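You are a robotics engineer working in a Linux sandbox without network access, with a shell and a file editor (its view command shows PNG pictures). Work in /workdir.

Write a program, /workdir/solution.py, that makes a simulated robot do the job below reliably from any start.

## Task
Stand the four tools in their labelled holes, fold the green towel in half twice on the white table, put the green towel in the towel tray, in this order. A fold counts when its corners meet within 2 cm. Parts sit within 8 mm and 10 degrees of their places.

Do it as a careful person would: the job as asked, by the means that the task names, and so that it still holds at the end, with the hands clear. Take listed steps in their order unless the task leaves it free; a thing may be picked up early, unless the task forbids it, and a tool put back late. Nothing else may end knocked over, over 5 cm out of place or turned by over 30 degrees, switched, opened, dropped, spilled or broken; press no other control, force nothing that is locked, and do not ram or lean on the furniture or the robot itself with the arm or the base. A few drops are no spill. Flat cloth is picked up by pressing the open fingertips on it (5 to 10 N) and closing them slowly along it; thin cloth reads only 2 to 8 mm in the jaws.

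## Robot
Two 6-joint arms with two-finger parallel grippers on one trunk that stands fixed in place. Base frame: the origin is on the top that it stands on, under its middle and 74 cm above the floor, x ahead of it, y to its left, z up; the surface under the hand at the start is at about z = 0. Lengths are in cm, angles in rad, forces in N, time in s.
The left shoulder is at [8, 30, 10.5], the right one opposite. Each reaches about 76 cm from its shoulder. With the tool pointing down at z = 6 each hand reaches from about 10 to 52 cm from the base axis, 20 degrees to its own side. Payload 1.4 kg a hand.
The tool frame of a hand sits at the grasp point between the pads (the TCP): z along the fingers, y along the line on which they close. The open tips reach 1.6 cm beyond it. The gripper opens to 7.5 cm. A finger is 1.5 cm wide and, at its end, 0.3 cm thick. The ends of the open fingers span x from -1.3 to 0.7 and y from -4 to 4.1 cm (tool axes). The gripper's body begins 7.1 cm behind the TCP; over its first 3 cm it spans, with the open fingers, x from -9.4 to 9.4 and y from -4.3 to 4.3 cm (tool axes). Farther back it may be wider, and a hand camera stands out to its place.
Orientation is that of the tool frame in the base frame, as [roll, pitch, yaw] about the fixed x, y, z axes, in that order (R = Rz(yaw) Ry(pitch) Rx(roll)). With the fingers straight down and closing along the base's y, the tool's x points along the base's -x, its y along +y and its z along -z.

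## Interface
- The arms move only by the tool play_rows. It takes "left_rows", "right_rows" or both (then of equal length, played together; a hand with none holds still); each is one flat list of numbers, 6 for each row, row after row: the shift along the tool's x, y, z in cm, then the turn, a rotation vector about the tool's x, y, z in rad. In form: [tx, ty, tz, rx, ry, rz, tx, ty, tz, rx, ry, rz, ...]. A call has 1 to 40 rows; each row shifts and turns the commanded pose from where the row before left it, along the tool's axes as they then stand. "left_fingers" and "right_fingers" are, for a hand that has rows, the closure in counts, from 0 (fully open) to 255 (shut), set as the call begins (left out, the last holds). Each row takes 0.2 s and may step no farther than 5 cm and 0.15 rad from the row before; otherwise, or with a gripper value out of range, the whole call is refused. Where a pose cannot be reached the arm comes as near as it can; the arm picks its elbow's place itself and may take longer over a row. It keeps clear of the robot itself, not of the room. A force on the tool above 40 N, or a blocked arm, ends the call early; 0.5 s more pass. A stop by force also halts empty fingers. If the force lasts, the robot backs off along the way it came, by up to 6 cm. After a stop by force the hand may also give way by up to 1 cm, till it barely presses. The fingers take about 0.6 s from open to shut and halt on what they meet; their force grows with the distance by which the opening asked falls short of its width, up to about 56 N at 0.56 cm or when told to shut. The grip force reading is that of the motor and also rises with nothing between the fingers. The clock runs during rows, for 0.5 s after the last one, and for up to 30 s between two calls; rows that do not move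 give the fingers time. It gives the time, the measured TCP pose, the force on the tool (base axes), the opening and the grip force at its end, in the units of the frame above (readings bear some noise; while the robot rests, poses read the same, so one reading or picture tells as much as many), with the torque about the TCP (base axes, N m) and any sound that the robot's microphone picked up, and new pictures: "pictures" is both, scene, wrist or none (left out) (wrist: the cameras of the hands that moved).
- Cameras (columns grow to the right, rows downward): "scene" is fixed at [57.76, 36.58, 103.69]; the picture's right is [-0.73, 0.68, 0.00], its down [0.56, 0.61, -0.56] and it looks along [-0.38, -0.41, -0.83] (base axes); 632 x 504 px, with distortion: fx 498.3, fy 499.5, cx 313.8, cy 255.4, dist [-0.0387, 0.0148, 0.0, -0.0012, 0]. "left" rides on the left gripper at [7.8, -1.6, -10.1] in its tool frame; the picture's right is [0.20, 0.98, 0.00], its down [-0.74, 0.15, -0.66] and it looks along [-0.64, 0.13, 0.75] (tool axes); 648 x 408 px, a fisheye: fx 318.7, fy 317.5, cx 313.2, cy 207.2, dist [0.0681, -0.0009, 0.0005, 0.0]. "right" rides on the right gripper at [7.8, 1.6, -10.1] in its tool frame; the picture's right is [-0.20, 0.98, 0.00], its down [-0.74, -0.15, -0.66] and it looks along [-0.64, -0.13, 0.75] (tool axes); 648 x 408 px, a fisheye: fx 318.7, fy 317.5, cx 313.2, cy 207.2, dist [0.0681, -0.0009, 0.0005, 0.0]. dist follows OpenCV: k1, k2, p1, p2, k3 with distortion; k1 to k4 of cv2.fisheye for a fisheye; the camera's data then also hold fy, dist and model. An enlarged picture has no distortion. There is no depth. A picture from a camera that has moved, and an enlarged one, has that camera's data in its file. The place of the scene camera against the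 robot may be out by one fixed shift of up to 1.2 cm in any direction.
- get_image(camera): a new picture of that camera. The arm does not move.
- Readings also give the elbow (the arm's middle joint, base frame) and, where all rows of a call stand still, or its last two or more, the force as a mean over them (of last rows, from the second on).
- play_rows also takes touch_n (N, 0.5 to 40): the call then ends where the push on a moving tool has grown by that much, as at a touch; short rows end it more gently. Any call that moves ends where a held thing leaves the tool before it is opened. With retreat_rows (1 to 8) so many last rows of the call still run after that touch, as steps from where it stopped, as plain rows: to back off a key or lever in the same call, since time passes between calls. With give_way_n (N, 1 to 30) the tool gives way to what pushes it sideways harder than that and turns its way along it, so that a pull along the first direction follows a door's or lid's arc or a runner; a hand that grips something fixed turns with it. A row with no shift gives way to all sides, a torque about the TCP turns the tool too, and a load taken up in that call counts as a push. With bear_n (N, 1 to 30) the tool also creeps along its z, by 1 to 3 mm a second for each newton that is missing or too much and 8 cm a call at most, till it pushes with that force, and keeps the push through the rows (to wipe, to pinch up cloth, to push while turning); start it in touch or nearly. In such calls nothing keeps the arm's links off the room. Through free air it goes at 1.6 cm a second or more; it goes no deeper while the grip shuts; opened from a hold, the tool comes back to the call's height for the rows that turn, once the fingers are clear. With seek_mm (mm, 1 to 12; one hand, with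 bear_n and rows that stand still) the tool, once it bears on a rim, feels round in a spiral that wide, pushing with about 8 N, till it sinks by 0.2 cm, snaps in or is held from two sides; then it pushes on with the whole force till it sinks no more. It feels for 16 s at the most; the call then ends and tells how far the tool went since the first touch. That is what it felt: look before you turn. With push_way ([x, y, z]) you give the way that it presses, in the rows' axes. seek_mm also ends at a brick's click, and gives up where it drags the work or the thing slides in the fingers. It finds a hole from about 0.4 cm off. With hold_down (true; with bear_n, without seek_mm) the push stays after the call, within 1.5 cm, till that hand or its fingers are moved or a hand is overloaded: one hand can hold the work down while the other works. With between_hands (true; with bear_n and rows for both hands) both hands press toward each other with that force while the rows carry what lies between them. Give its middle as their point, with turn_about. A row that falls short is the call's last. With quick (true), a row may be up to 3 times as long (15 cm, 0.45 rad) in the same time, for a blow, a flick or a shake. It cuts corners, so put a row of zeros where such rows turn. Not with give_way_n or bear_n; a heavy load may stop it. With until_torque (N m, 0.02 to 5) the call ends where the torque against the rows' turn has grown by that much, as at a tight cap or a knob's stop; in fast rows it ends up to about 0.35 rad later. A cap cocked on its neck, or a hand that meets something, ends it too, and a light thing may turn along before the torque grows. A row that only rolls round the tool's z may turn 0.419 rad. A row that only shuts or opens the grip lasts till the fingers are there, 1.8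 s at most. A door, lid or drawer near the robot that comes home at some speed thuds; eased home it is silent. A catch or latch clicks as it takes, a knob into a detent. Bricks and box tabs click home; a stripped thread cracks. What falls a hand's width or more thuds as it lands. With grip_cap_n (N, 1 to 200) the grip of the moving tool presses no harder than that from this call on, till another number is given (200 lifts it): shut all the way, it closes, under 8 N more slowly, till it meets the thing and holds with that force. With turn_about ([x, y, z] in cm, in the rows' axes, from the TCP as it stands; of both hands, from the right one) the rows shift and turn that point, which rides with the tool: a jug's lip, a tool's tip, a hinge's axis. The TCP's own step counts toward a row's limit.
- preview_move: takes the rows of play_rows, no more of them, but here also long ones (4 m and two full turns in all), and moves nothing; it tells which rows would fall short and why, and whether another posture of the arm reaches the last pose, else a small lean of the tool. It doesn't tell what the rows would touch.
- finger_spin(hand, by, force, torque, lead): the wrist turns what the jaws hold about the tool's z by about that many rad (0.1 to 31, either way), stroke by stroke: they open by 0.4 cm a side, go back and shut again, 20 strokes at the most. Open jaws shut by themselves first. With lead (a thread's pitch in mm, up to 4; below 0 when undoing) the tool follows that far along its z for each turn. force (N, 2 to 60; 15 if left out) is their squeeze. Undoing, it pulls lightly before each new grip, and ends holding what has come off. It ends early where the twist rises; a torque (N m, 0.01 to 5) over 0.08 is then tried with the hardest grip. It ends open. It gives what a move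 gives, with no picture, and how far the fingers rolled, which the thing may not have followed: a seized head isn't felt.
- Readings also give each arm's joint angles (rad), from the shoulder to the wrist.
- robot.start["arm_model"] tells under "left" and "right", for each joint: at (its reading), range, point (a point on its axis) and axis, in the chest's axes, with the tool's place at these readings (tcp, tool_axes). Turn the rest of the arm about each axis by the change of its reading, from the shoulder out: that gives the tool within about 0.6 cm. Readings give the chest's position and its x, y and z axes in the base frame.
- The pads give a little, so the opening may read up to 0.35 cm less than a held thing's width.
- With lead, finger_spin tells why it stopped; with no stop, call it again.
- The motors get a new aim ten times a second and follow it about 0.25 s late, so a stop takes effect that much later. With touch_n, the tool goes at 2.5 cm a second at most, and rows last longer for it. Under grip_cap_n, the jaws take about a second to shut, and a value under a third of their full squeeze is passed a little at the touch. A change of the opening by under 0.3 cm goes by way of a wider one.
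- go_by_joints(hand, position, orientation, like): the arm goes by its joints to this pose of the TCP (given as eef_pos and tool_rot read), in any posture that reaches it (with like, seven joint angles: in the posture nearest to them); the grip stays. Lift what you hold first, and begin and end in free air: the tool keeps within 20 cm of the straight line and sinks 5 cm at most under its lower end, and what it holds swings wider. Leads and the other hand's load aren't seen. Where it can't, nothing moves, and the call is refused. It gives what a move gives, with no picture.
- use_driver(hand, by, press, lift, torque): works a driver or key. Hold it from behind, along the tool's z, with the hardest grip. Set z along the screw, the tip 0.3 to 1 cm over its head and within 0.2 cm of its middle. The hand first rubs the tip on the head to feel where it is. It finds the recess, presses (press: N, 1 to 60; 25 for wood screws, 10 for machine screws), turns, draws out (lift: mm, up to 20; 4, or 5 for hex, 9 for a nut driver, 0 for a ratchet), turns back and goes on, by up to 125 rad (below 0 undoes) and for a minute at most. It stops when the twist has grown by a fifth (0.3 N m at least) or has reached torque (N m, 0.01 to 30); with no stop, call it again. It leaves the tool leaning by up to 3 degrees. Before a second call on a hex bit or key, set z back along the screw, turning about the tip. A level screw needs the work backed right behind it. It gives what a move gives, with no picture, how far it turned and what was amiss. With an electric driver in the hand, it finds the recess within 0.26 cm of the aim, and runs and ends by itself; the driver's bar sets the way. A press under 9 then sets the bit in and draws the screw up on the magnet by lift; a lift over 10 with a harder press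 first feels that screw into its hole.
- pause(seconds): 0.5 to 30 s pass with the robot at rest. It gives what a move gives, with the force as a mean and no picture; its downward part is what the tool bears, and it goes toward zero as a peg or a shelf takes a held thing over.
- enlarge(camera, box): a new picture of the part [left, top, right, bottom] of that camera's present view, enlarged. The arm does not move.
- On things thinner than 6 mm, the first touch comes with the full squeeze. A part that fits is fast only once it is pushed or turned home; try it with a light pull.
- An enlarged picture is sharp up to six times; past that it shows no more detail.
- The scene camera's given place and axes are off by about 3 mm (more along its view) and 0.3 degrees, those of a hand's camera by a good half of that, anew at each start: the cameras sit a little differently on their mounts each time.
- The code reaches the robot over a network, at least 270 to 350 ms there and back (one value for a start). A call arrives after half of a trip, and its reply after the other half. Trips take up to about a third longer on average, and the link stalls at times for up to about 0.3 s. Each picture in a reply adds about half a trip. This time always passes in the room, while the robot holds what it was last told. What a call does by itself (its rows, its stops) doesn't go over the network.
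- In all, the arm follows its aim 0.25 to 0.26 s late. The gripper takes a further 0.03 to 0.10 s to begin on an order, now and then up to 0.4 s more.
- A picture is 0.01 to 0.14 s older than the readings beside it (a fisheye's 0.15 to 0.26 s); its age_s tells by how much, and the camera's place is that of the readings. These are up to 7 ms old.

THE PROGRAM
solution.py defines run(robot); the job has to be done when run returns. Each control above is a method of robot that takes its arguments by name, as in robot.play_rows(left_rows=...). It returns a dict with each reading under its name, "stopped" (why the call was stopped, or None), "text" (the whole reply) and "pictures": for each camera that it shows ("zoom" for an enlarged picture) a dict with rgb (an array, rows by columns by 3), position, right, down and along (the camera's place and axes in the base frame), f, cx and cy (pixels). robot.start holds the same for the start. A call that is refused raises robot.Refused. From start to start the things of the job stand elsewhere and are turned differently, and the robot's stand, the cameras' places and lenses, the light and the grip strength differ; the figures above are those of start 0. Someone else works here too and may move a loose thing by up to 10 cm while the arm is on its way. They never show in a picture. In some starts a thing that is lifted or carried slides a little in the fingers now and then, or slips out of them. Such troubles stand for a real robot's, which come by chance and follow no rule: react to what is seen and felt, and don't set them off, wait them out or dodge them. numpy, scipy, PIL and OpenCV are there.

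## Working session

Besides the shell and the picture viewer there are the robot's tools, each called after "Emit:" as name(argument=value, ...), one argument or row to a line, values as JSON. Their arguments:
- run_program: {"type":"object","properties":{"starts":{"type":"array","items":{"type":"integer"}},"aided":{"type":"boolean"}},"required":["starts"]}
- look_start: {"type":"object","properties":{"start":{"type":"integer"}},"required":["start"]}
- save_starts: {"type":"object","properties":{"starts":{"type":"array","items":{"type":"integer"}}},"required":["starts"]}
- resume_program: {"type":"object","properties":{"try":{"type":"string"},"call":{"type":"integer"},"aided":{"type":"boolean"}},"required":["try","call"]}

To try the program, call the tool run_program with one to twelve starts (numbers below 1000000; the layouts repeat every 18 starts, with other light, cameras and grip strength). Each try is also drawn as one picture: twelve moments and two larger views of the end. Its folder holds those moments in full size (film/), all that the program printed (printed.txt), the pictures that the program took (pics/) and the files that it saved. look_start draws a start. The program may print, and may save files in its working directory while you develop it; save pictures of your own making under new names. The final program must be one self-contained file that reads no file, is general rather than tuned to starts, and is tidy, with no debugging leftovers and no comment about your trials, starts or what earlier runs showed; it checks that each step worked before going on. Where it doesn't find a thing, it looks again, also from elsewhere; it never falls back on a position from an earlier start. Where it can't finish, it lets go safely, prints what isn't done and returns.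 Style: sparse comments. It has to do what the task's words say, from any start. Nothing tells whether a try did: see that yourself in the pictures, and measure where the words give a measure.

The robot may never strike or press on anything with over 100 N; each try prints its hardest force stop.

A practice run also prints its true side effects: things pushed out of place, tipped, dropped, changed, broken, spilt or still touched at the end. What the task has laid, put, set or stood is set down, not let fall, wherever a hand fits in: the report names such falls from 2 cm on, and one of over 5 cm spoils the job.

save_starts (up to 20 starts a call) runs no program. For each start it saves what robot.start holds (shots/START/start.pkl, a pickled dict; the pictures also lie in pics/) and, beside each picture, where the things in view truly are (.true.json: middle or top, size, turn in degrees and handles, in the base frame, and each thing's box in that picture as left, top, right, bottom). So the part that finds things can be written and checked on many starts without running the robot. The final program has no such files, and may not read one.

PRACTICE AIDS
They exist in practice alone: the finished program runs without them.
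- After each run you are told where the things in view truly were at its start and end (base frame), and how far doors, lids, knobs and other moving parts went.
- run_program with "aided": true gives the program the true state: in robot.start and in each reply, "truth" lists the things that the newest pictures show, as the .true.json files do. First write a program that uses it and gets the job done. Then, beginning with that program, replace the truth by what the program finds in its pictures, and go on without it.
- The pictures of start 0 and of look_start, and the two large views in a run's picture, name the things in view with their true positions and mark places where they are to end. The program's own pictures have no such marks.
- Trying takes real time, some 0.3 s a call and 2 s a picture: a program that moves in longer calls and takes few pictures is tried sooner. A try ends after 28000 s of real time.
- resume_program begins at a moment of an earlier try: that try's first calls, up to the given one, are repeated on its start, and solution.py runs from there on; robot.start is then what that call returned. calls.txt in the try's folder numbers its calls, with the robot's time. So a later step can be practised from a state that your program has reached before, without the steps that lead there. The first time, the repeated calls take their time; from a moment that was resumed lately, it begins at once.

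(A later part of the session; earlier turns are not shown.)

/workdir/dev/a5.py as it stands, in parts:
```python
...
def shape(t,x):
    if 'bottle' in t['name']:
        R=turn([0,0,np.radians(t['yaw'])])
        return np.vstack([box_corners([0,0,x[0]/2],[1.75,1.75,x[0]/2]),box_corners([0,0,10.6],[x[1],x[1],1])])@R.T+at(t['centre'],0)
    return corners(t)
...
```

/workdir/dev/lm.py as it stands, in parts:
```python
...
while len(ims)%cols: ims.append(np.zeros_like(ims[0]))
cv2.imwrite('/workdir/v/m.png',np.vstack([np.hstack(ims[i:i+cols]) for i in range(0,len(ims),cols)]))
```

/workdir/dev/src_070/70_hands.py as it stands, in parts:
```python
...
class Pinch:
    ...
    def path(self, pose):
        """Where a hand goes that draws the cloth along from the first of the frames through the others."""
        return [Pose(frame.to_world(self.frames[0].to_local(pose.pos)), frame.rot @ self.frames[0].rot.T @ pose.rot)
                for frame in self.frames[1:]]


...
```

Emit:
run_program(
  starts=[101,102,103,104,105,106,107,108,109,110,111,112],
  aided=false,
)

```text
start 101: the program ran to its end; ended at 822 s after 345 calls; force stops 0; side effects: none; picture: runs/070_start101/film.png
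truly, at the start (base frame, cm): plate cleaner bottle middle [26.9, -33.2, 5.8], turned 92.0 degrees; bed glue tube middle [44.4, -32.7, 4.6], turned 79.0 degrees; nozzle needle tube middle [27.9, -41.3, 3.7], turned 116.0 degrees; nozzle brush middle [40.1, -43.4, 1.0], turned -89.0 degrees; green towel middle [26.6, -9.2, 1.6], its own corners [[21.3, -13.7, 0.1], [30.3, -19.5, 1.0], [28.5, 3.7, 0.1], [23.9, 1.1, 0.1]], 24% lying open; white table top [15.5, -14.0, 0.0], turned -90.0 degrees; tray top [27.2, 22.0, 0.4], turned 96.0 degrees; towel tray middle [27.2, 22.0, 1.3], turned 96.0 degrees; red motor plug middle [35.3, 43.8, 0.6], turned -180.0 degrees; blue motor plug middle [40.0, 48.8, 0.6], turned -180.0 degrees; green motor plug middle [25.9, 44.8, 0.6], turned -180.0 degrees; yellow motor plug middle [30.6, 49.8, 0.6], turned -180.0 degrees
truly, at the end (base frame, cm): plate cleaner bottle middle [15.6, -53.3, 6.2], turned 32.0 degrees; bed glue tube middle [15.5, -48.3, 5.0], turned 17.0 degrees; nozzle needle tube middle [15.5, -43.8, 4.1], turned 76.0 degrees; nozzle brush middle [15.6, -39.4, 6.9], turned -16.0 degrees; green towel middle [30.0, 20.6, 1.1], its own corners [[38.9, 15.4, 0.7], [38.6, 15.7, 0.5], [39.5, 14.8, 0.8], [39.3, 15.9, 0.8]], 24% lying open; white table top [15.5, -14.0, 0.0], turned -90.0 degrees; tray top [27.5, 21.5, 0.4], turned 96.0 degrees; towel tray middle [27.5, 21.5, 1.3], turned 96.0 degrees; green motor plug middle [25.9, 44.8, 0.6], turned -180.0 degrees; red motor plug middle [35.3, 43.8, 0.6], turned -180.0 degrees; yellow motor plug middle [30.6, 49.8, 0.6], turned -180.0 degrees; blue motor plug middle [40.0, 48.8, 0.6], turned -180.0 degrees; wiring chart middle [-3.4, 66.0, 13.3], turned 90.0 degrees

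start 102: the program ran to its end; ended at 946 s after 404 calls; force stops 0; side effects: none; picture: runs/070_start102/film.png
truly, at the start (base frame, cm): plate cleaner bottle middle [34.2, -33.8, 5.8], turned 108.0 degrees; bed glue tube middle [27.8, -39.8, 4.6], turned 67.0 degrees; nozzle needle tube middle [25.1, -47.4, 3.7], turned 95.0 degrees; nozzle brush middle [38.8, -44.0, 1.0], turned -125.0 degrees; green towel middle [26.6, -9.2, 1.6], its own corners [[21.3, -13.7, 0.1], [30.3, -19.5, 1.0], [28.5, 3.7, 0.1], [23.9, 1.1, 0.1]], 24% lying open; white table top [15.5, -14.0, 0.0], turned -90.0 degrees; tray top [29.1, 18.9, 0.4], turned 104.0 degrees; red motor plug middle [35.3, 43.8, 0.6], turned -180.0 degrees; towel tray middle [29.1, 18.9, 1.3], turned 104.0 degrees; blue motor plug middle [40.0, 48.8, 0.6], turned -180.0 degrees; green motor plug middle [25.9, 44.8, 0.6], turned -180.0 degrees; yellow motor plug middle [30.6, 49.8, 0.6], turned -180.0 degrees
truly, at the end (base frame, cm): plate cleaner bottle middle [15.5, -53.3, 6.2], turned 48.0 degrees; bed glue tube middle [15.4, -48.4, 5.0], turned 27.0 degrees; nozzle needle tube middle [15.4, -43.8, 4.1], turned 65.0 degrees; nozzle brush middle [15.6, -39.2, 6.9], turned -20.0 degrees; green towel middle [30.0, 18.6, 0.8], its own corners [[40.7, 14.6, 0.9], [40.5, 14.1, 1.3], [41.0, 14.9, 0.5], [40.9, 14.8, 0.7]], 26% lying open; white table top [15.5, -14.0, 0.0], turned -90.0 degrees; tray top [29.1, 18.9, 0.4], turned 104.0 degrees; towel tray middle [29.1, 18.9, 1.3], turned 104.0 degrees; green motor plug middle [25.9, 44.8, 0.6], turned -180.0 degrees; red motor plug middle [35.3, 43.8, 0.6], turned -180.0 degrees; yellow motor plug middle [30.6, 49.8, 0.6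], turned -180.0 degrees; blue motor plug middle [40.0, 48.8, 0.6], turned -180.0 degrees; wiring chart middle [-3.4, 66.0, 13.3], turned 90.0 degrees

start 103: the program ran to its end; ended at 886 s after 386 calls; force stops 0; side effects: none; picture: runs/070_start103/film.png
truly, at the start (base frame, cm): plate cleaner bottle middle [29.2, -26.0, 5.8], turned 83.0 degrees; bed glue tube middle [26.4, -33.5, 4.6], turned 101.0 degrees; nozzle needle tube middle [34.9, -39.1, 3.7], turned 97.0 degrees; nozzle brush middle [30.4, -54.0, 1.0], turned -112.0 degrees; green towel middle [26.6, -9.2, 1.6], its own corners [[21.3, -13.7, 0.1], [30.3, -19.5, 1.0], [28.5, 3.7, 0.1], [23.9, 1.1, 0.1]], 24% lying open; white table top [15.5, -14.0, 0.0], turned -90.0 degrees; tray top [27.1, 22.9, 0.4], turned 88.0 degrees; towel tray middle [27.1, 22.9, 1.3], turned 88.0 degrees; red motor plug middle [35.3, 43.8, 0.6], turned -180.0 degrees; blue motor plug middle [40.0, 48.8, 0.6], turned -180.0 degrees; green motor plug middle [25.9, 44.8, 0.6], turned -180.0 degrees; yellow motor plug middle [30.6, 49.8, 0.6], turned -180.0 degrees
truly, at the end (base frame, cm): plate cleaner bottle middle [15.5, -53.4, 6.2], turned 2.0 degrees; bed glue tube middle [15.5, -48.4, 5.0], turned 50.0 degrees; nozzle needle tube middle [15.4, -43.9, 4.1], turned 48.0 degrees; nozzle brush middle [15.5, -39.3, 6.9], turned -21.0 degrees; green towel middle [29.8, 24.9, 0.8], its own corners [[40.2, 20.2, 0.8], [40.1, 20.1, 1.2], [40.2, 20.5, 0.5], [40.2, 20.2, 0.7]], 25% lying open; white table top [15.5, -14.0, 0.0], turned -90.0 degrees; tray top [27.4, 22.9, 0.4], turned 88.0 degrees; towel tray middle [27.4, 22.9, 1.3], turned 88.0 degrees; green motor plug middle [25.9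, 44.8, 0.6], turned -180.0 degrees

start 104: the program ran to its end; ended at 899 s after 404 calls; force stops 0; side effects: none; picture: runs/070_start104/film.png
truly, at the start (base frame, cm): plate cleaner bottle middle [37.1, -25.9, 5.8], turned 52.0 degrees; bed glue tube middle [30.2, -39.2, 4.6], turned 114.0 degrees; nozzle needle tube middle [27.2, -45.1, 3.7], turned 86.0 degrees; nozzle brush middle [29.5, -51.6, 1.0], turned -87.0 degrees; green towel middle [26.6, -9.2, 1.6], its own corners [[21.3, -13.7, 0.1], [30.3, -19.5, 1.0], [28.5, 3.7, 0.1], [23.9, 1.1, 0.1]], 24% lying open; white table top [15.5, -14.0, 0.0], turned -90.0 degrees; tray top [32.7, 19.7, 0.4], turned 108.0 degrees; towel tray middle [32.7, 19.7, 1.3], turned 108.0 degrees; red motor plug middle [35.3, 43.8, 0.6], turned -180.0 degrees; blue motor plug middle [40.0, 48.8, 0.6], turned -180.0 degrees; green motor plug middle [25.9, 44.8, 0.6], turned -180.0 degrees; yellow motor plug middle [30.6, 49.8, 0.6], turned -180.0 degrees
truly, at the end (base frame, cm): plate cleaner bottle middle [15.4, -53.3, 6.2], turned -28.0 degrees; bed glue tube middle [15.4, -48.4, 5.0], turned 76.0 degrees; nozzle needle tube middle [15.5, -43.8, 4.1], turned 56.0 degrees; nozzle brush middle [15.6, -39.4, 6.9], turned -19.0 degrees; green towel middle [33.1, 19.1, 0.8], its own corners [[44.2, 16.0, 0.5], [44.3, 16.4, 0.6], [44.1, 15.7, 0.7], [43.8, 15.1, 1.0]], 26% lying open; white table top [15.5, -14.0, 0.0], turned -90.0 degrees; tray top [32.7, 19.7, 0.4], turned 108.0 degrees; towel tray middle [32.7, 19.7, 1.3], turned 108.0 degrees; green motor plug middle [25.9, 44.8, 0.6], turned -180.0 degrees; red motor plug middle [35.3, 43.8, 0.6], turned -180.0 degrees; yellow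 motor plug middle [30.6, 49.8, 0.6], turned -180.0 degrees; blue motor plug middle [40.0, 48.8, 0.6], turned -180.0 degrees; wiring chart middle [-3.4, 66.0, 13.3], turned 90.0 degrees

start 105: the program ran to its end; ended at 948 s after 421 calls; force stops 0; side effects: none; picture: runs/070_start105/film.png
truly, at the start (base frame, cm): plate cleaner bottle middle [30.1, -37.8, 5.8], turned 99.0 degrees; bed glue tube middle [24.4, -31.7, 4.6], turned 51.0 degrees; nozzle needle tube middle [38.0, -35.3, 3.7], turned 113.0 degrees; nozzle brush middle [28.0, -54.8, 1.0], turned -81.0 degrees; green towel middle [26.6, -9.2, 1.6], its own corners [[21.3, -13.7, 0.1], [30.3, -19.5, 1.0], [28.5, 3.7, 0.1], [23.9, 1.1, 0.1]], 24% lying open; white table top [15.5, -14.0, 0.0], turned -90.0 degrees; tray top [26.6, 19.6, 0.4], turned 85.0 degrees; red motor plug middle [35.3, 43.8, 0.6], turned -180.0 degrees; towel tray middle [26.6, 19.6, 1.3], turned 85.0 degrees; blue motor plug middle [40.0, 48.8, 0.6], turned -180.0 degrees; green motor plug middle [25.9, 44.8, 0.6], turned -180.0 degrees; yellow motor plug middle [30.6, 49.8, 0.6], turned -180.0 degrees
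truly, at the end (base frame, cm): plate cleaner bottle middle [15.5, -53.2, 6.2], turned 49.0 degrees; bed glue tube middle [15.4, -48.3, 5.0], turned -20.0 degrees; nozzle needle tube middle [15.6, -43.9, 4.1], turned 54.0 degrees; nozzle brush middle [15.5, -39.3, 6.9], turned -19.0 degrees; green towel middle [27.9, 19.2, 0.8], its own corners [[36.9, 11.5, 0.5], [36.7, 11.7, 0.7], [37.1, 12.6, 0.8], [36.3, 12.3, 1.0]], 26% lying open; white table top [15.5, -14.0, 0.0], turned -90.0 degrees; tray top [26.6, 19.6, 0.4], turned 85.0 degrees; towel tray middle [26.6, 19.6, 1.3], turned 85.0 degrees; green motor plug middle [25.9, 44.8, 0.6], turned -180.0 degrees; red motor plug middle [35.3, 43.8, 0.6], turned -180.0 degrees; yellow motor plug middle [30.6, 49.8, 0.6], turned -180.0 degrees; wiring chart middle [-3.4, 66.0, 13.3], turned 90.0 degrees

start 106: the program ran to its end; ended at 996 s after 441 calls; force stops 0; side effects: none; picture: runs/070_start106/film.png
truly, at the start (base frame, cm): plate cleaner bottle middle [28.7, -34.9, 5.8], turned 79.0 degrees; bed glue tube middle [26.1, -42.3, 4.6], turned 74.0 degrees; nozzle needle tube middle [37.1, -47.4, 3.7], turned 96.0 degrees; nozzle brush middle [41.9, -40.6, 1.0], turned -101.0 degrees; green towel middle [26.6, -9.2, 1.6], its own corners [[21.3, -13.7, 0.1], [30.3, -19.5, 1.0], [28.5, 3.7, 0.1], [23.9, 1.1, 0.1]], 24% lying open; white table top [15.5, -14.0, 0.0], turned -90.0 degrees; tray top [33.5, 18.3, 0.4], turned 79.0 degrees; towel tray middle [33.5, 18.3, 1.3], turned 79.0 degrees; red motor plug middle [35.3, 43.8, 0.6], turned -180.0 degrees; blue motor plug middle [40.0, 48.8, 0.6], turned -180.0 degrees; green motor plug middle [25.9, 44.8, 0.6], turned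 -180.0 degrees; yellow motor plug middle [30.6, 49.8, 0.6], turned -180.0 degrees
truly, at the end (base frame, cm): plate cleaner bottle middle [15.6, -53.4, 6.2], turned 20.0 degrees; bed glue tube middle [15.5, -48.4, 5.0], turned 44.0 degrees; nozzle needle tube middle [15.5, -43.8, 4.1], turned 56.0 degrees; nozzle brush middle [15.5, -39.3, 6.9], turned -19.0 degrees; green towel middle [34.5, 17.8, 0.8], its own corners [[42.1, 9.3, 0.9], [42.0, 9.4, 1.4], [42.7, 9.6, 0.5], [42.6, 9.7, 0.7]], 26% lying open; white table top [15.5, -14.0, 0.0], turned -90.0 degrees; tray top [33.5, 18.3, 0.4], turned 79.0 degrees; green motor plug middle [25.9, 44.8, 0.6], turned -180.0 degrees; towel tray middle [33.5, 18.3, 1.3], turned 79.0 degrees; red motor plug middle [35.3, 43.8, 0.6], turned -180.0 degrees; yellow motor plug middle [30.6, 49.8, 0.6], turned -180.0 degrees; blue motor plug middle [40.0, 48.8, 0.6], turned -180.0 degrees; wiring chart middle [-3.4, 66.0, 13.3], turned 90.0 degrees

start 107: the program ran to its end; ended at 1324 s after 554 calls; force stops 0; side effects: none; picture: runs/070_start107/film.png
truly, at the start (base frame, cm): plate cleaner bottle middle [31.2, -25.8, 5.8], turned 72.0 degrees; bed glue tube middle [25.0, -35.5, 4.6], turned 62.0 degrees; nozzle needle tube middle [30.0, -38.6, 3.7], turned 63.0 degrees; nozzle brush middle [27.7, -53.5, 1.0], turned -52.0 degrees; green towel middle [26.6, -9.2, 1.6], its own corners [[21.3, -13.7, 0.1], [30.3, -19.5, 1.0], [28.5, 3.7, 0.1], [23.9, 1.1, 0.1]], 24% lying open; white table top [15.5, -14.0, 0.0], turned -90.0 degrees; tray top [27.1, 19.1, 0.4], turned 98.0 degrees; red motor plug middle [35.3, 43.8, 0.6], turned -180.0 degrees; towel tray middle [27.1, 19.1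, 1.3], turned 98.0 degrees; blue motor plug middle [40.0, 48.8, 0.6], turned -180.0 degrees; green motor plug middle [25.9, 44.8, 0.6], turned -180.0 degrees; yellow motor plug middle [30.6, 49.8, 0.6], turned -180.0 degrees
truly, at the end (base frame, cm): plate cleaner bottle middle [15.5, -53.3, 6.2], turned -9.0 degrees; bed glue tube middle [15.5, -48.3, 5.0], turned 11.0 degrees; nozzle needle tube middle [15.5, -43.7, 4.1], turned 12.0 degrees; nozzle brush middle [15.5, -39.2, 6.9], turned -14.0 degrees; green towel middle [29.0, 19.0, 0.9], its own corners [[38.9, 12.8, 0.5], [38.9, 15.2, 0.5], [37.4, 11.8, 1.1], [38.9, 12.0, 0.9]], 27% lying open; white table top [15.5, -14.0, 0.0], turned -90.0 degrees; tray top [27.3, 18.8, 0.4], turned 98.0 degrees; towel tray middle [27.3, 18.8, 1.3], turned 98.0 degrees; green motor plug middle [25.9, 44.8, 0.6], turned -180.0 degrees; red motor plug middle [35.3, 43.8, 0.6], turned -180.0 degrees; yellow motor plug middle [30.6, 49.8, 0.6], turned -180.0 degrees; wiring chart middle [-3.4, 66.0, 13.3], turned 90.0 degrees
Trying again: the right hand does not hold the towel

start 108: the program ran to its end; ended at 863 s after 392 calls; force stops 0; side effects: none; picture: runs/070_start108/film.png
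truly, at the start (base frame, cm): plate cleaner bottle middle [26.2, -31.0, 5.8], turned 92.0 degrees; bed glue tube middle [40.9, -28.5, 4.6], turned 108.0 degrees; nozzle needle tube middle [36.2, -41.9, 3.7], turned 69.0 degrees; nozzle brush middle [39.9, -46.7, 1.0], turned -95.0 degrees; green towel middle [26.6, -9.2, 1.6], its own corners [[21.3, -13.7, 0.1], [30.3, -19.5, 1.0], [28.5, 3.7, 0.1], [23.9, 1.1, 0.1]], 24% lying open; white table top [15.5, -14.0, 0.0], turned -90.0 degrees; tray top [28.4, 19.9, 0.4], turned 96.0 degrees; towel tray middle [28.4, 19.9, 1.3], turned 96.0 degrees; red motor plug middle [35.3, 43.8, 0.6], turned -180.0 degrees; blue motor plug middle [40.0, 48.8, 0.6], turned -180.0 degrees; green motor plug middle [25.9, 44.8, 0.6], turned -180.0 degrees; yellow motor plug middle [30.6, 49.8, 0.6], turned -180.0 degrees
truly, at the end (base frame, cm): plate cleaner bottle middle [15.5, -53.4, 6.2], turned 22.0 degrees; bed glue tube middle [15.5, -48.4, 5.0], turned 38.0 degrees; nozzle needle tube middle [15.6, -43.8, 4.1], turned 18.0 degrees; nozzle brush middle [15.8, -38.8, 6.9], turned -17.0 degrees; green towel middle [28.7, 19.4, 0.8], its own corners [[38.5, 13.0, 0.5], [38.8, 13.7, 0.7], [38.1, 13.3, 1.4], [38.4, 13.5, 1.5]], 26% lying open; white table top [15.5, -14.0, 0.0], turned -90.0 degrees; tray top [28.4, 19.8, 0.4], turned 96.0 degrees; towel tray middle [28.4, 19.8, 1.3], turned 96.0 degrees; green motor plug middle [25.9, 44.8, 0.6], turned -180.0 degrees; red motor plug middle [35.3, 43.8, 0.6], turned -180.0 degrees; yellow motor plug middle [30.6, 49.8, 0.6], turned -180.0 degrees; blue motor plug middle [40.0, 48.8, 0.6], turned -180.0 degrees; wiring chart middle [-3.4, 66.0, 13.3], turned 90.0 degrees
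Trying again: the brush is no longer where it was

start 109: the program ran to its end; ended at 2840 s after 1188 calls; force stops 0; side effects: none; picture: runs/070_start109/film.png
truly, at the start (base frame, cm): plate cleaner bottle middle [26.2, -37.7, 5.8], turned 55.0 degrees; bed glue tube middle [36.1, -43.5, 4.6], turned 63.0 degrees; nozzle needle tube middle [34.8, -34.1, 3.7], turned 107.0 degrees; nozzle brush middle [30.2, -56.7, 1.0], turned -65.0 degrees; green towel middle [26.6, -9.2, 1.6], its own corners [[21.3, -13.7, 0.1], [30.3, -19.5, 1.0], [28.5, 3.7, 0.1], [23.9, 1.1, 0.1]], 24% lying open; white table top [15.5, -14.0, 0.0], turned -90.0 degrees; tray top [28.8, 22.7, 0.4], turned 92.0 degrees; towel tray middle [28.8, 22.7, 1.3], turned 92.0 degrees; red motor plug middle [35.3, 43.8, 0.6], turned -180.0 degrees; blue motor plug middle [40.0, 48.8, 0.6], turned -180.0 degrees; green motor plug middle [25.9, 44.8, 0.6], turned -180.0 degrees; yellow motor plug middle [30.6, 49.8, 0.6], turned -180.0 degrees
truly, at the end (base frame, cm): plate cleaner bottle middle [15.6, -53.3, 6.2], turned 5.0 degrees; bed glue tube middle [15.5, -48.4, 5.0], turned 24.0 degrees; nozzle needle tube middle [15.6, -43.9, 4.1], turned 47.0 degrees; nozzle brush middle [15.6, -39.2, 6.9], turned -20.0 degrees; green towel middle [30.8, 21.2, 0.9], its own corners [[40.2, 13.1, 0.6], [40.3, 16.0, 0.6], [39.3, 13.9, 1.6], [39.6, 13.9, 0.9]], 27% lying open; white table top [15.5, -14.0, 0.0], turned -90.0 degrees; tray top [29.2, 21.9, 0.4], turned 92.0 degrees; towel tray middle [29.2, 21.9, 1.3], turned 92.0 degrees; green motor plug middle [25.9, 44.8, 0.6], turned -180.0 degrees; red motor plug middle [35.3, 43.8, 0.6], turned -180.0 degrees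; yellow motor plug middle [30.6, 49.8, 0.6], turned -180.0 degrees; blue motor plug middle [40.0, 48.8, 0.6], turned -180.0 degrees; wiring chart middle [-3.4, 66.0, 13.3], turned 90.0 degrees
Trying again: out of the left hand's reach

start 110: the program ran to its end; ended at 1746 s after 715 calls; force stops 0; side effects: none; picture: runs/070_start110/film.png
truly, at the start (base frame, cm): plate cleaner bottle middle [38.5, -26.3, 5.8], turned 109.0 degrees; bed glue tube middle [33.1, -35.1, 4.6], turned 111.0 degrees; nozzle needle tube middle [38.6, -40.3, 3.7], turned 83.0 degrees; nozzle brush middle [32.1, -53.7, 1.0], turned -82.0 degrees; green towel middle [26.6, -9.2, 1.6], its own corners [[21.3, -13.7, 0.1], [30.3, -19.5, 1.0], [28.5, 3.7, 0.1], [23.9, 1.1, 0.1]], 24% lying open; white table top [15.5, -14.0, 0.0], turned -90.0 degrees; tray top [31.0, 21.3, 0.4], turned 87.0 degrees; towel tray middle [31.0, 21.3, 1.3], turned 87.0 degrees; red motor plug middle [35.3, 43.8, 0.6], turned -180.0 degrees; blue motor plug middle [40.0, 48.8, 0.6], turned -180.0 degrees; green motor plug middle [25.9, 44.8, 0.6], turned -180.0 degrees; yellow motor plug middle [30.6, 49.8, 0.6], turned -180.0 degrees
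truly, at the end (base frame, cm): plate cleaner bottle middle [15.6, -53.4, 6.2], turned 39.0 degrees; bed glue tube middle [15.4, -48.4, 5.0], turned 60.0 degrees; nozzle needle tube middle [15.5, -43.9, 4.1], turned 33.0 degrees; nozzle brush middle [15.7, -39.3, 6.9], turned -20.0 degrees; green towel middle [31.8, 20.9, 0.8], its own corners [[41.0, 13.7, 0.5], [39.7, 15.2, 0.7], [40.8, 14.6, 1.5], [40.1, 14.0, 2.1]], 26% lying open; white table top [15.5, -14.0, 0.0], turned -90.0 degrees; tray top [31.0, 21.3, 0.4], turned 87.0 degrees; towel tray middle [31.0, 21.3, 1.3], turned 87.0 degrees; green motor plug middle [25.9, 44.8, 0.6], turned -180.0 degrees; red motor plug middle [35.3, 43.8, 0.6], turned -180.0 degrees; wiring chart middle [-3.4, 66.0, 13.3], turned 90.0 degrees
Trying again: the lifted towel is not to be seen

start 111: the program ran to its end; ended at 899 s after 385 calls; force stops 0; side effects: none; picture: runs/070_start111/film.png
truly, at the start (base frame, cm): plate cleaner bottle middle [37.3, -34.4, 5.8], turned 69.0 degrees; bed glue tube middle [30.6, -31.3, 4.6], turned 106.0 degrees; nozzle needle tube middle [33.7, -40.3, 3.7], turned 119.0 degrees; nozzle brush middle [27.8, -55.7, 1.0], turned -99.0 degrees; green towel middle [26.6, -9.2, 1.6], its own corners [[21.3, -13.7, 0.1], [30.3, -19.5, 1.0], [28.5, 3.7, 0.1], [23.9, 1.1, 0.1]], 24% lying open; tray top [28.2, 20.7, 0.4], turned 83.0 degrees; towel tray middle [28.2, 20.7, 1.3], turned 83.0 degrees; red motor plug middle [35.3, 43.8, 0.6], turned -180.0 degrees; blue motor plug middle [40.0, 48.8, 0.6], turned -180.0 degrees; green motor plug middle [25.9, 44.8, 0.6], turned -180.0 degrees; yellow motor plug middle [30.6, 49.8, 0.6], turned -180.0 degrees
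truly, at the end (base frame, cm): plate cleaner bottle middle [15.6, -53.3, 6.2], turned 9.0 degrees; bed glue tube middle [15.4, -48.4, 5.0], turned 46.0 degrees; nozzle needle tube middle [15.6, -43.8, 4.1], turned 78.0 degrees; nozzle brush middle [15.6, -39.4, 6.9], turned -19.0 degrees; green towel middle [29.8, 20.2, 0.8], its own corners [[38.4, 12.5, 0.8], [37.6, 12.3, 1.1], [38.7, 13.0, 0.5], [38.8, 13.0, 0.7]], 26% lying open; white table top [15.5, -14.0, 0.0], turned -90.0 degrees; tray top [28.2, 20.7, 0.4], turned 83.0 degrees; green motor plug middle [25.9, 44.8, 0.6], turned -180.0 degrees; towel tray middle [28.2, 20.7, 1.3], turned 83.0 degrees; red motor plug middle [35.3, 43.8, 0.6], turned -180.0 degrees; wiring chart middle [-3.4, 66.0, 13.3], turned 90.0 degrees

start 112: the program ran to its end; ended at 749 s after 309 calls; force stops 0; side effects: none; picture: runs/070_start112/film.png
truly, at the start (base frame, cm): plate cleaner bottle middle [26.1, -28.1, 5.8], turned 116.0 degrees; bed glue tube middle [33.8, -38.1, 4.6], turned 105.0 degrees; nozzle needle tube middle [26.3, -47.2, 3.7], turned 93.0 degrees; nozzle brush middle [32.8, -53.0, 1.0], turned -110.0 degrees; green towel middle [26.6, -9.2, 1.6], its own corners [[21.3, -13.7, 0.1], [30.3, -19.5, 1.0], [28.5, 3.7, 0.1], [23.9, 1.1, 0.1]], 24% lying open; white table top [15.5, -14.0, 0.0], turned -90.0 degrees; tray top [30.0, 16.4, 0.4], turned 87.0 degrees; red motor plug middle [35.3, 43.8, 0.6], turned -180.0 degrees; towel tray middle [30.0, 16.4, 1.3], turned 87.0 degrees; blue motor plug middle [40.0, 48.8, 0.6], turned -180.0 degrees; green motor plug middle [25.9, 44.8, 0.6], turned -180.0 degrees; yellow motor plug middle [30.6, 49.8, 0.6], turned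 -180.0 degrees
truly, at the end (base frame, cm): plate cleaner bottle middle [15.6, -53.2, 6.2], turned 46.0 degrees; bed glue tube middle [15.5, -48.4, 5.0], turned 55.0 degrees; nozzle needle tube middle [15.5, -43.8, 4.1], turned 62.0 degrees; nozzle brush middle [15.5, -39.4, 6.9], turned -18.0 degrees; green towel middle [30.6, 15.2, 0.8], its own corners [[40.0, 8.3, 0.5], [40.3, 8.3, 0.7], [40.2, 9.0, 0.8], [39.9, 8.6, 1.5]], 26% lying open; white table top [15.5, -14.0, 0.0], turned -90.0 degrees; tray top [30.0, 16.3, 0.4], turned 87.0 degrees; green motor plug middle [25.9, 44.8, 0.6], turned -180.0 degrees; towel tray middle [30.0, 16.3, 1.3], turned 87.0 degrees; red motor plug middle [35.3, 43.8, 0.6], turned -180.0 degrees; wiring chart middle [-3.4, 66.0, 13.3], turned 90.0 degrees
```

```bash
cd /workdir && cp solution.py dev/final_070.py && ls runs/070_start107 && ls runs/070_start107/pics | grep png | tr '\n' ' ' | tail -c 900; echo; tail -5 runs/070_start107/calls.txt | cut -c1-400; cat runs/070_start107/printed.txt; cat runs/070_start107/pics/$(ls runs/070_start107/pics | grep json | tail -1); python3 - <<'EOF'
import numpy as np
from scipy.spatial.distance import pdist
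R={101:[[38.9, 15.4, 0.7], [38.6, 15.7, 0.5], [39.5, 14.8, 0.8], [39.3, 15.9, 0.8]],102:[[40.7, 14.6, 0.9], [40.5, 14.1, 1.3], [41.0, 14.9, 0.5], [40.9, 14.8, 0.7]],103:[[40.2, 20.2, 0.8], [40.1, 20.1, 1.2], [40.2, 20.5, 0.5], [40.2, 20.2, 0.7]],104:[[44.2, 16.0, 0.5], [44.3, 16.4, 0.6], [44.1, 15.7, 0.7], [43.8, 15.1, 1.0]],105:[[36.9, 11.5, 0.5], [36.7, 11.7, 0.7], [37.1, 12.6, 0.8], [36.3, 12.3, 1.0]],106:[[42.1, 9.3, 0.9], [42.0, 9.4, 1.4], [42.7, 9.6, 0.5], [42.6, 9.7, 0.7]],107:[[38.9, 12.8, 0.5], [38.9, 15.2, 0.5], [37.4, 11.8, 1.1], [38.9, 12.0, 0.9]],108:[[38.5, 13.0, 0.5], [38.8, 13.7, 0.7], [38.1, 13.3, 1.4], [38.4, 13.5, 1.5]],109:[[40.2, 13.1, 0.6], [40.3, 16.0, 0.6], [39.3, 13.9, 1.6], [39.6, 13.9, 0.9]],110:[[41.0, 13.7, 0.5], [39.7, 15.2, 0.7], [40.8, 14.6, 1.5], [40.1, 14.0, 2.1]],111:[[38.4, 12.5, 0.8], [37.6, 12.3, 1.1], [38.7, 13.0, 0.5], [38.8, 13.0, 0.7]],112:[[40.0, 8.3, 0.5], [40.3, 8.3, 0.7], [40.2, 9.0, 0.8], [39.9, 8.6, 1.5]]}
for k,c in R.items(): c=np.array(c); print(k,'%.1f %.1f'%(pdist(c[:,:2]).max(),pdist(c).max()),end=' | ')
EOF
```

```text
calls.txt
film
film.png
pics
printed.txt
solution.py
20_right.png 131_right.png 140_left.png 142_left.png 145_left.png 157_zoom.png 162_scene.png 163_zoom.png 166_left.png 167_right.png 179_left.png 180_right.png 191_left.png 192_right.png 210_scene.png 211_zoom.png 227_scene.png 228_zoom.png 232_left.png 242_right.png 255_zoom.png 267_scene.png 268_zoom.png 284_scene.png 285_zoom.png 289_left.png 298_right.png 317_scene.png 318_zoom.png 334_scene.png 335_zoom.png 350_scene.png 351_zoom.png 353_right.png 359_right.png 367_right.png 376_left.png 378_left.png 380_left.png 391_zoom.png 395_left.png 402_left.png 420_scene.png 421_zoom.png 438_scene.png 439_zoom.png 443_left.png 452_right.png 465_zoom.png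 476_scene.png 477_zoom.png 492_scene.png 493_zoom.png 509_scene.png 510_zoom.png 514_left.png 523_right.png 537_zoom.png 548_scene.png 549_zoom.png 566_scene.png 567_zoom.png 571_left.png 580_right.png 591_scene.png 601_scene.png 602_zoom.png 
550 1311.5 s play_rows
551 1314.5 s play_rows
552 1321.1 s play_rows
553 1321.4 s get_image
554 1323.5 s enlarge
Trying again: the right hand does not hold the towel
{"position": [78.87, 44.21, 82.34], "right": [-0.6555, 0.7552, 0.0], "down": [0.4956, 0.4302, -0.7546], "along": [-0.5698, -0.4946, -0.6562], "f": 1538.7, "cx": 89.1, "cy": -197.3, "age_s": 0.024}101 1.3 1.3 | 102 0.9 1.2 | 103 0.4 0.8 | 104 1.4 1.4 | 105 1.1 1.2 | 106 0.7 1.2 | 107 3.7 3.8 | 108 0.8 1.1 | 109 2.9 2.9 | 110 2.0 2.0 | 111 1.4 1.4 | 112 0.7 1.0 | 
```

```bash
cd /workdir && cat > dev/pm.py <<'EOF'
# pm.py cols size [full|crop] run_start n... : montage from the pics folder (file numbers; negative = from the end among zooms)
import sys,cv2,numpy as np,glob,os
cols,size=int(sys.argv[1]),int(sys.argv[2]); ims=[]; full=False
for a in sys.argv[3:]:
    if a=='full': full=True; continue
    if a=='crop': full=False; continue
    if '_' in a:
        run,start=map(int,a.split('_')); P={int(os.path.basename(f).split('_')[0]):f for f in glob.glob('/workdir/runs/%03d_start%d/pics/*.png'%(run,start))}; continue
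    if a[0] in 'zrls': n=sorted(k for k in P if os.path.basename(P[k]).split('_')[1][0]==a[0])[int(a[1:])]
    else: n=max(k for k in P if k<=int(a))
    im=cv2.imread(P[n]); h=cv2.cvtColor(im,cv2.COLOR_BGR2HSV)
    m=cv2.morphologyEx(((h[...,0]>38)&(h[...,0]<70)&(h[...,1]>80)&(h[...,2]>25)).astype(np.uint8),cv2.MORPH_OPEN,np.ones((9,9)))
    if m.any():
        k,lab,st,_=cv2.connectedComponentsWithStats(cv2.dilate(m,np.ones((15,15)))); m=(lab==1+np.argmax(st[1:,4])).astype(np.uint8)
    x,y,w,hh=cv2.boundingRect(m) if m.any() and not full else (20,20,im.shape[1]-40,im.shape[0]-40)
    W=max(w+40,int((hh+40)*4/3)); s=size/W
    o=cv2.warpAffine(cv2.GaussianBlur(im,(0,0),0.45/s) if s<0.8 else im,np.float32([[s,0,size/2-s*(x+w/2)],[0,s,size*3/8-s*(y+hh/2)]]),(size,size*3//4),flags=cv2.INTER_CUBIC)
    cv2.putText(o,'%d:%d'%(start,n),(4,14),0,0.45,(0,0,255),1); ims.append(o)
while len(ims)%cols: ims.append(np.zeros_like(ims[0]))
cv2.imwrite('/workdir/v/m.png',np.vstack([np.hstack(ims[i:i+cols]) for i in range(0,len(ims),cols)]))
EOF
python3 dev/pm.py 4 480 70_107 465 477 510 537 549 567 580 602 70_109 z-8 z-7 z-5 z-4 z-3 z-2 r-1 z-1
```

```text
(no output)
```

View /workdir/v/m.png

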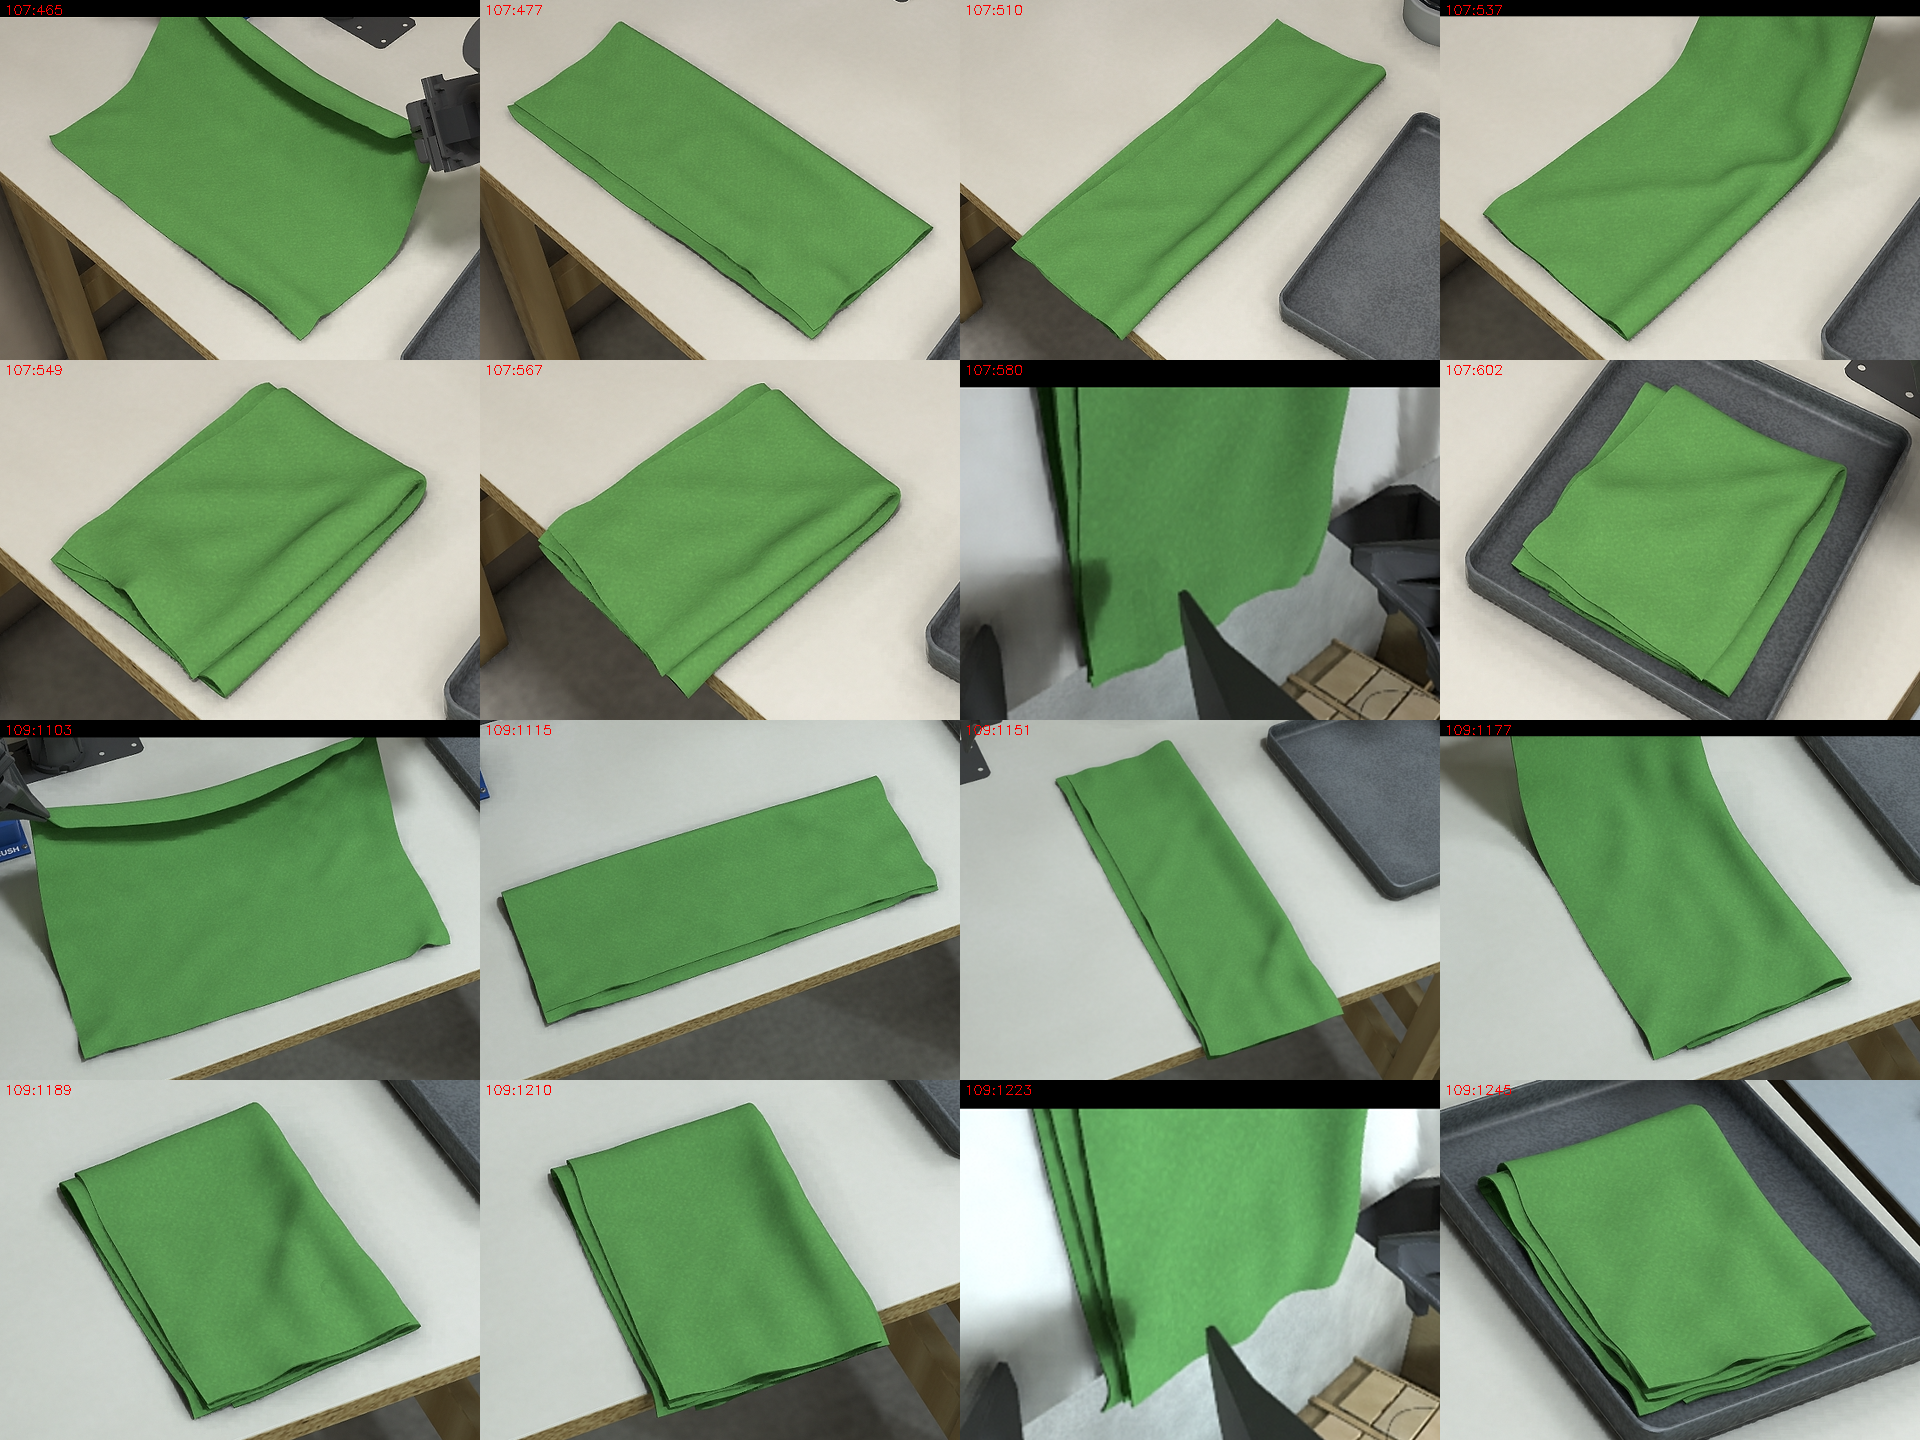

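```bash
cd /workdir && for s in 109 110; do ls runs/070_start$s/pics | grep png | sort -n | sed 's/.png//; s/_scene/s/; s/_zoom/Z/; s/_left/l/; s/_right/r/' | tr '\n' ' '; echo; echo; done; python3 dev/pm.py 4 480 70_107 211 228 255 268 285 full 289 298 crop 318 335 351 391 421
```

```text
000l 000r 000s 004s 005Z 008r 011r 019r 027r 030Z 032r 035r 045r 053r 056Z 058r 061r 069r 078r 081Z 083r 096Z 099r 101r 109r 116r 120s 121Z 123r 131r 140l 142l 144l 153l 155l 158l 172Z 177s 178Z 181l 182r 194l 195r 213s 214Z 229s 230Z 234l 244r 257Z 269s 270Z 288s 289Z 306s 307Z 311l 320r 334Z 346s 347Z 366s 367Z 382s 383Z 402s 403Z 407l 416r 428s 435s 436Z 438r 445r 454l 456l 459l 461l 463l 478Z 483s 484Z 487l 488r 499l 500r 515s 516Z 519l 520r 529l 530r 543s 544Z 546r 552r 561r 569l 572l 575l 577l 579l 592Z 598s 599Z 601r 610r 618l 620l 622l 631l 633l 635l 644Z 649s 650Z 667s 668Z 684s 685Z 702s 703Z 707l 716r 728Z 740s 741Z 756s 757Z 761l 770r 782Z 785Z 789Z 800s 801Z 803r 814r 822l 824l 826l 838Z 843s 844Z 847l 848r 860l 861r 879s 880Z 883l 884r 895l 896r 910s 911Z 914l 915r 927l 928r 941s 942Z 944r 954r 962l 964l 967l 969l 971l 986Z 992s 993Z 995r 1004r 1012l 1014l 1016l 1025Z 1030s 1031Z 1034l 1035r 1045l 1046r 1062s 1063Z 1077s 1078Z 1082l 1091r 1103Z 1114s 1115Z 1132s 1133Z 1150s 1151Z 1155l 1164r 1177Z 1188s 1189Z 1209s 1210Z 1214l 1223r 1234s 1244s 1245Z 

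000l 000r 000s 005s 006Z 009r 011r 022r 032r 034Z 038r 041r 049r 059r 061Z 064r 067r 075r 085r 087Z 090r 105Z 108r 110r 118r 127r 130s 131Z 133r 142r 151l 153l 155l 169Z 175s 176Z 179l 180r 193l 194r 212s 213Z 227s 228Z 232l 242r 255Z 259Z 262Z 274s 275Z 293s 294Z 313s 314Z 318l 327r 341Z 346Z 350Z 362s 363Z 381s 382Z 384r 396r 405l 411s 412Z 414r 422r 430l 433l 436l 438l 440l 447l 449l 451l 464Z 469s 470Z 472r 485r 494l 496l 498l 510Z 516s 517Z 520l 521r 532l 533r 550s 551Z 554l 555r 565l 566r 582s 583Z 598s 599Z 603l 612r 624Z 628Z 631Z 642s 643Z 662s 663Z 680s 681Z 685l 694r 707Z 719s 720Z 736s 737Z 741l 750r 761s 771s 772Z 
```

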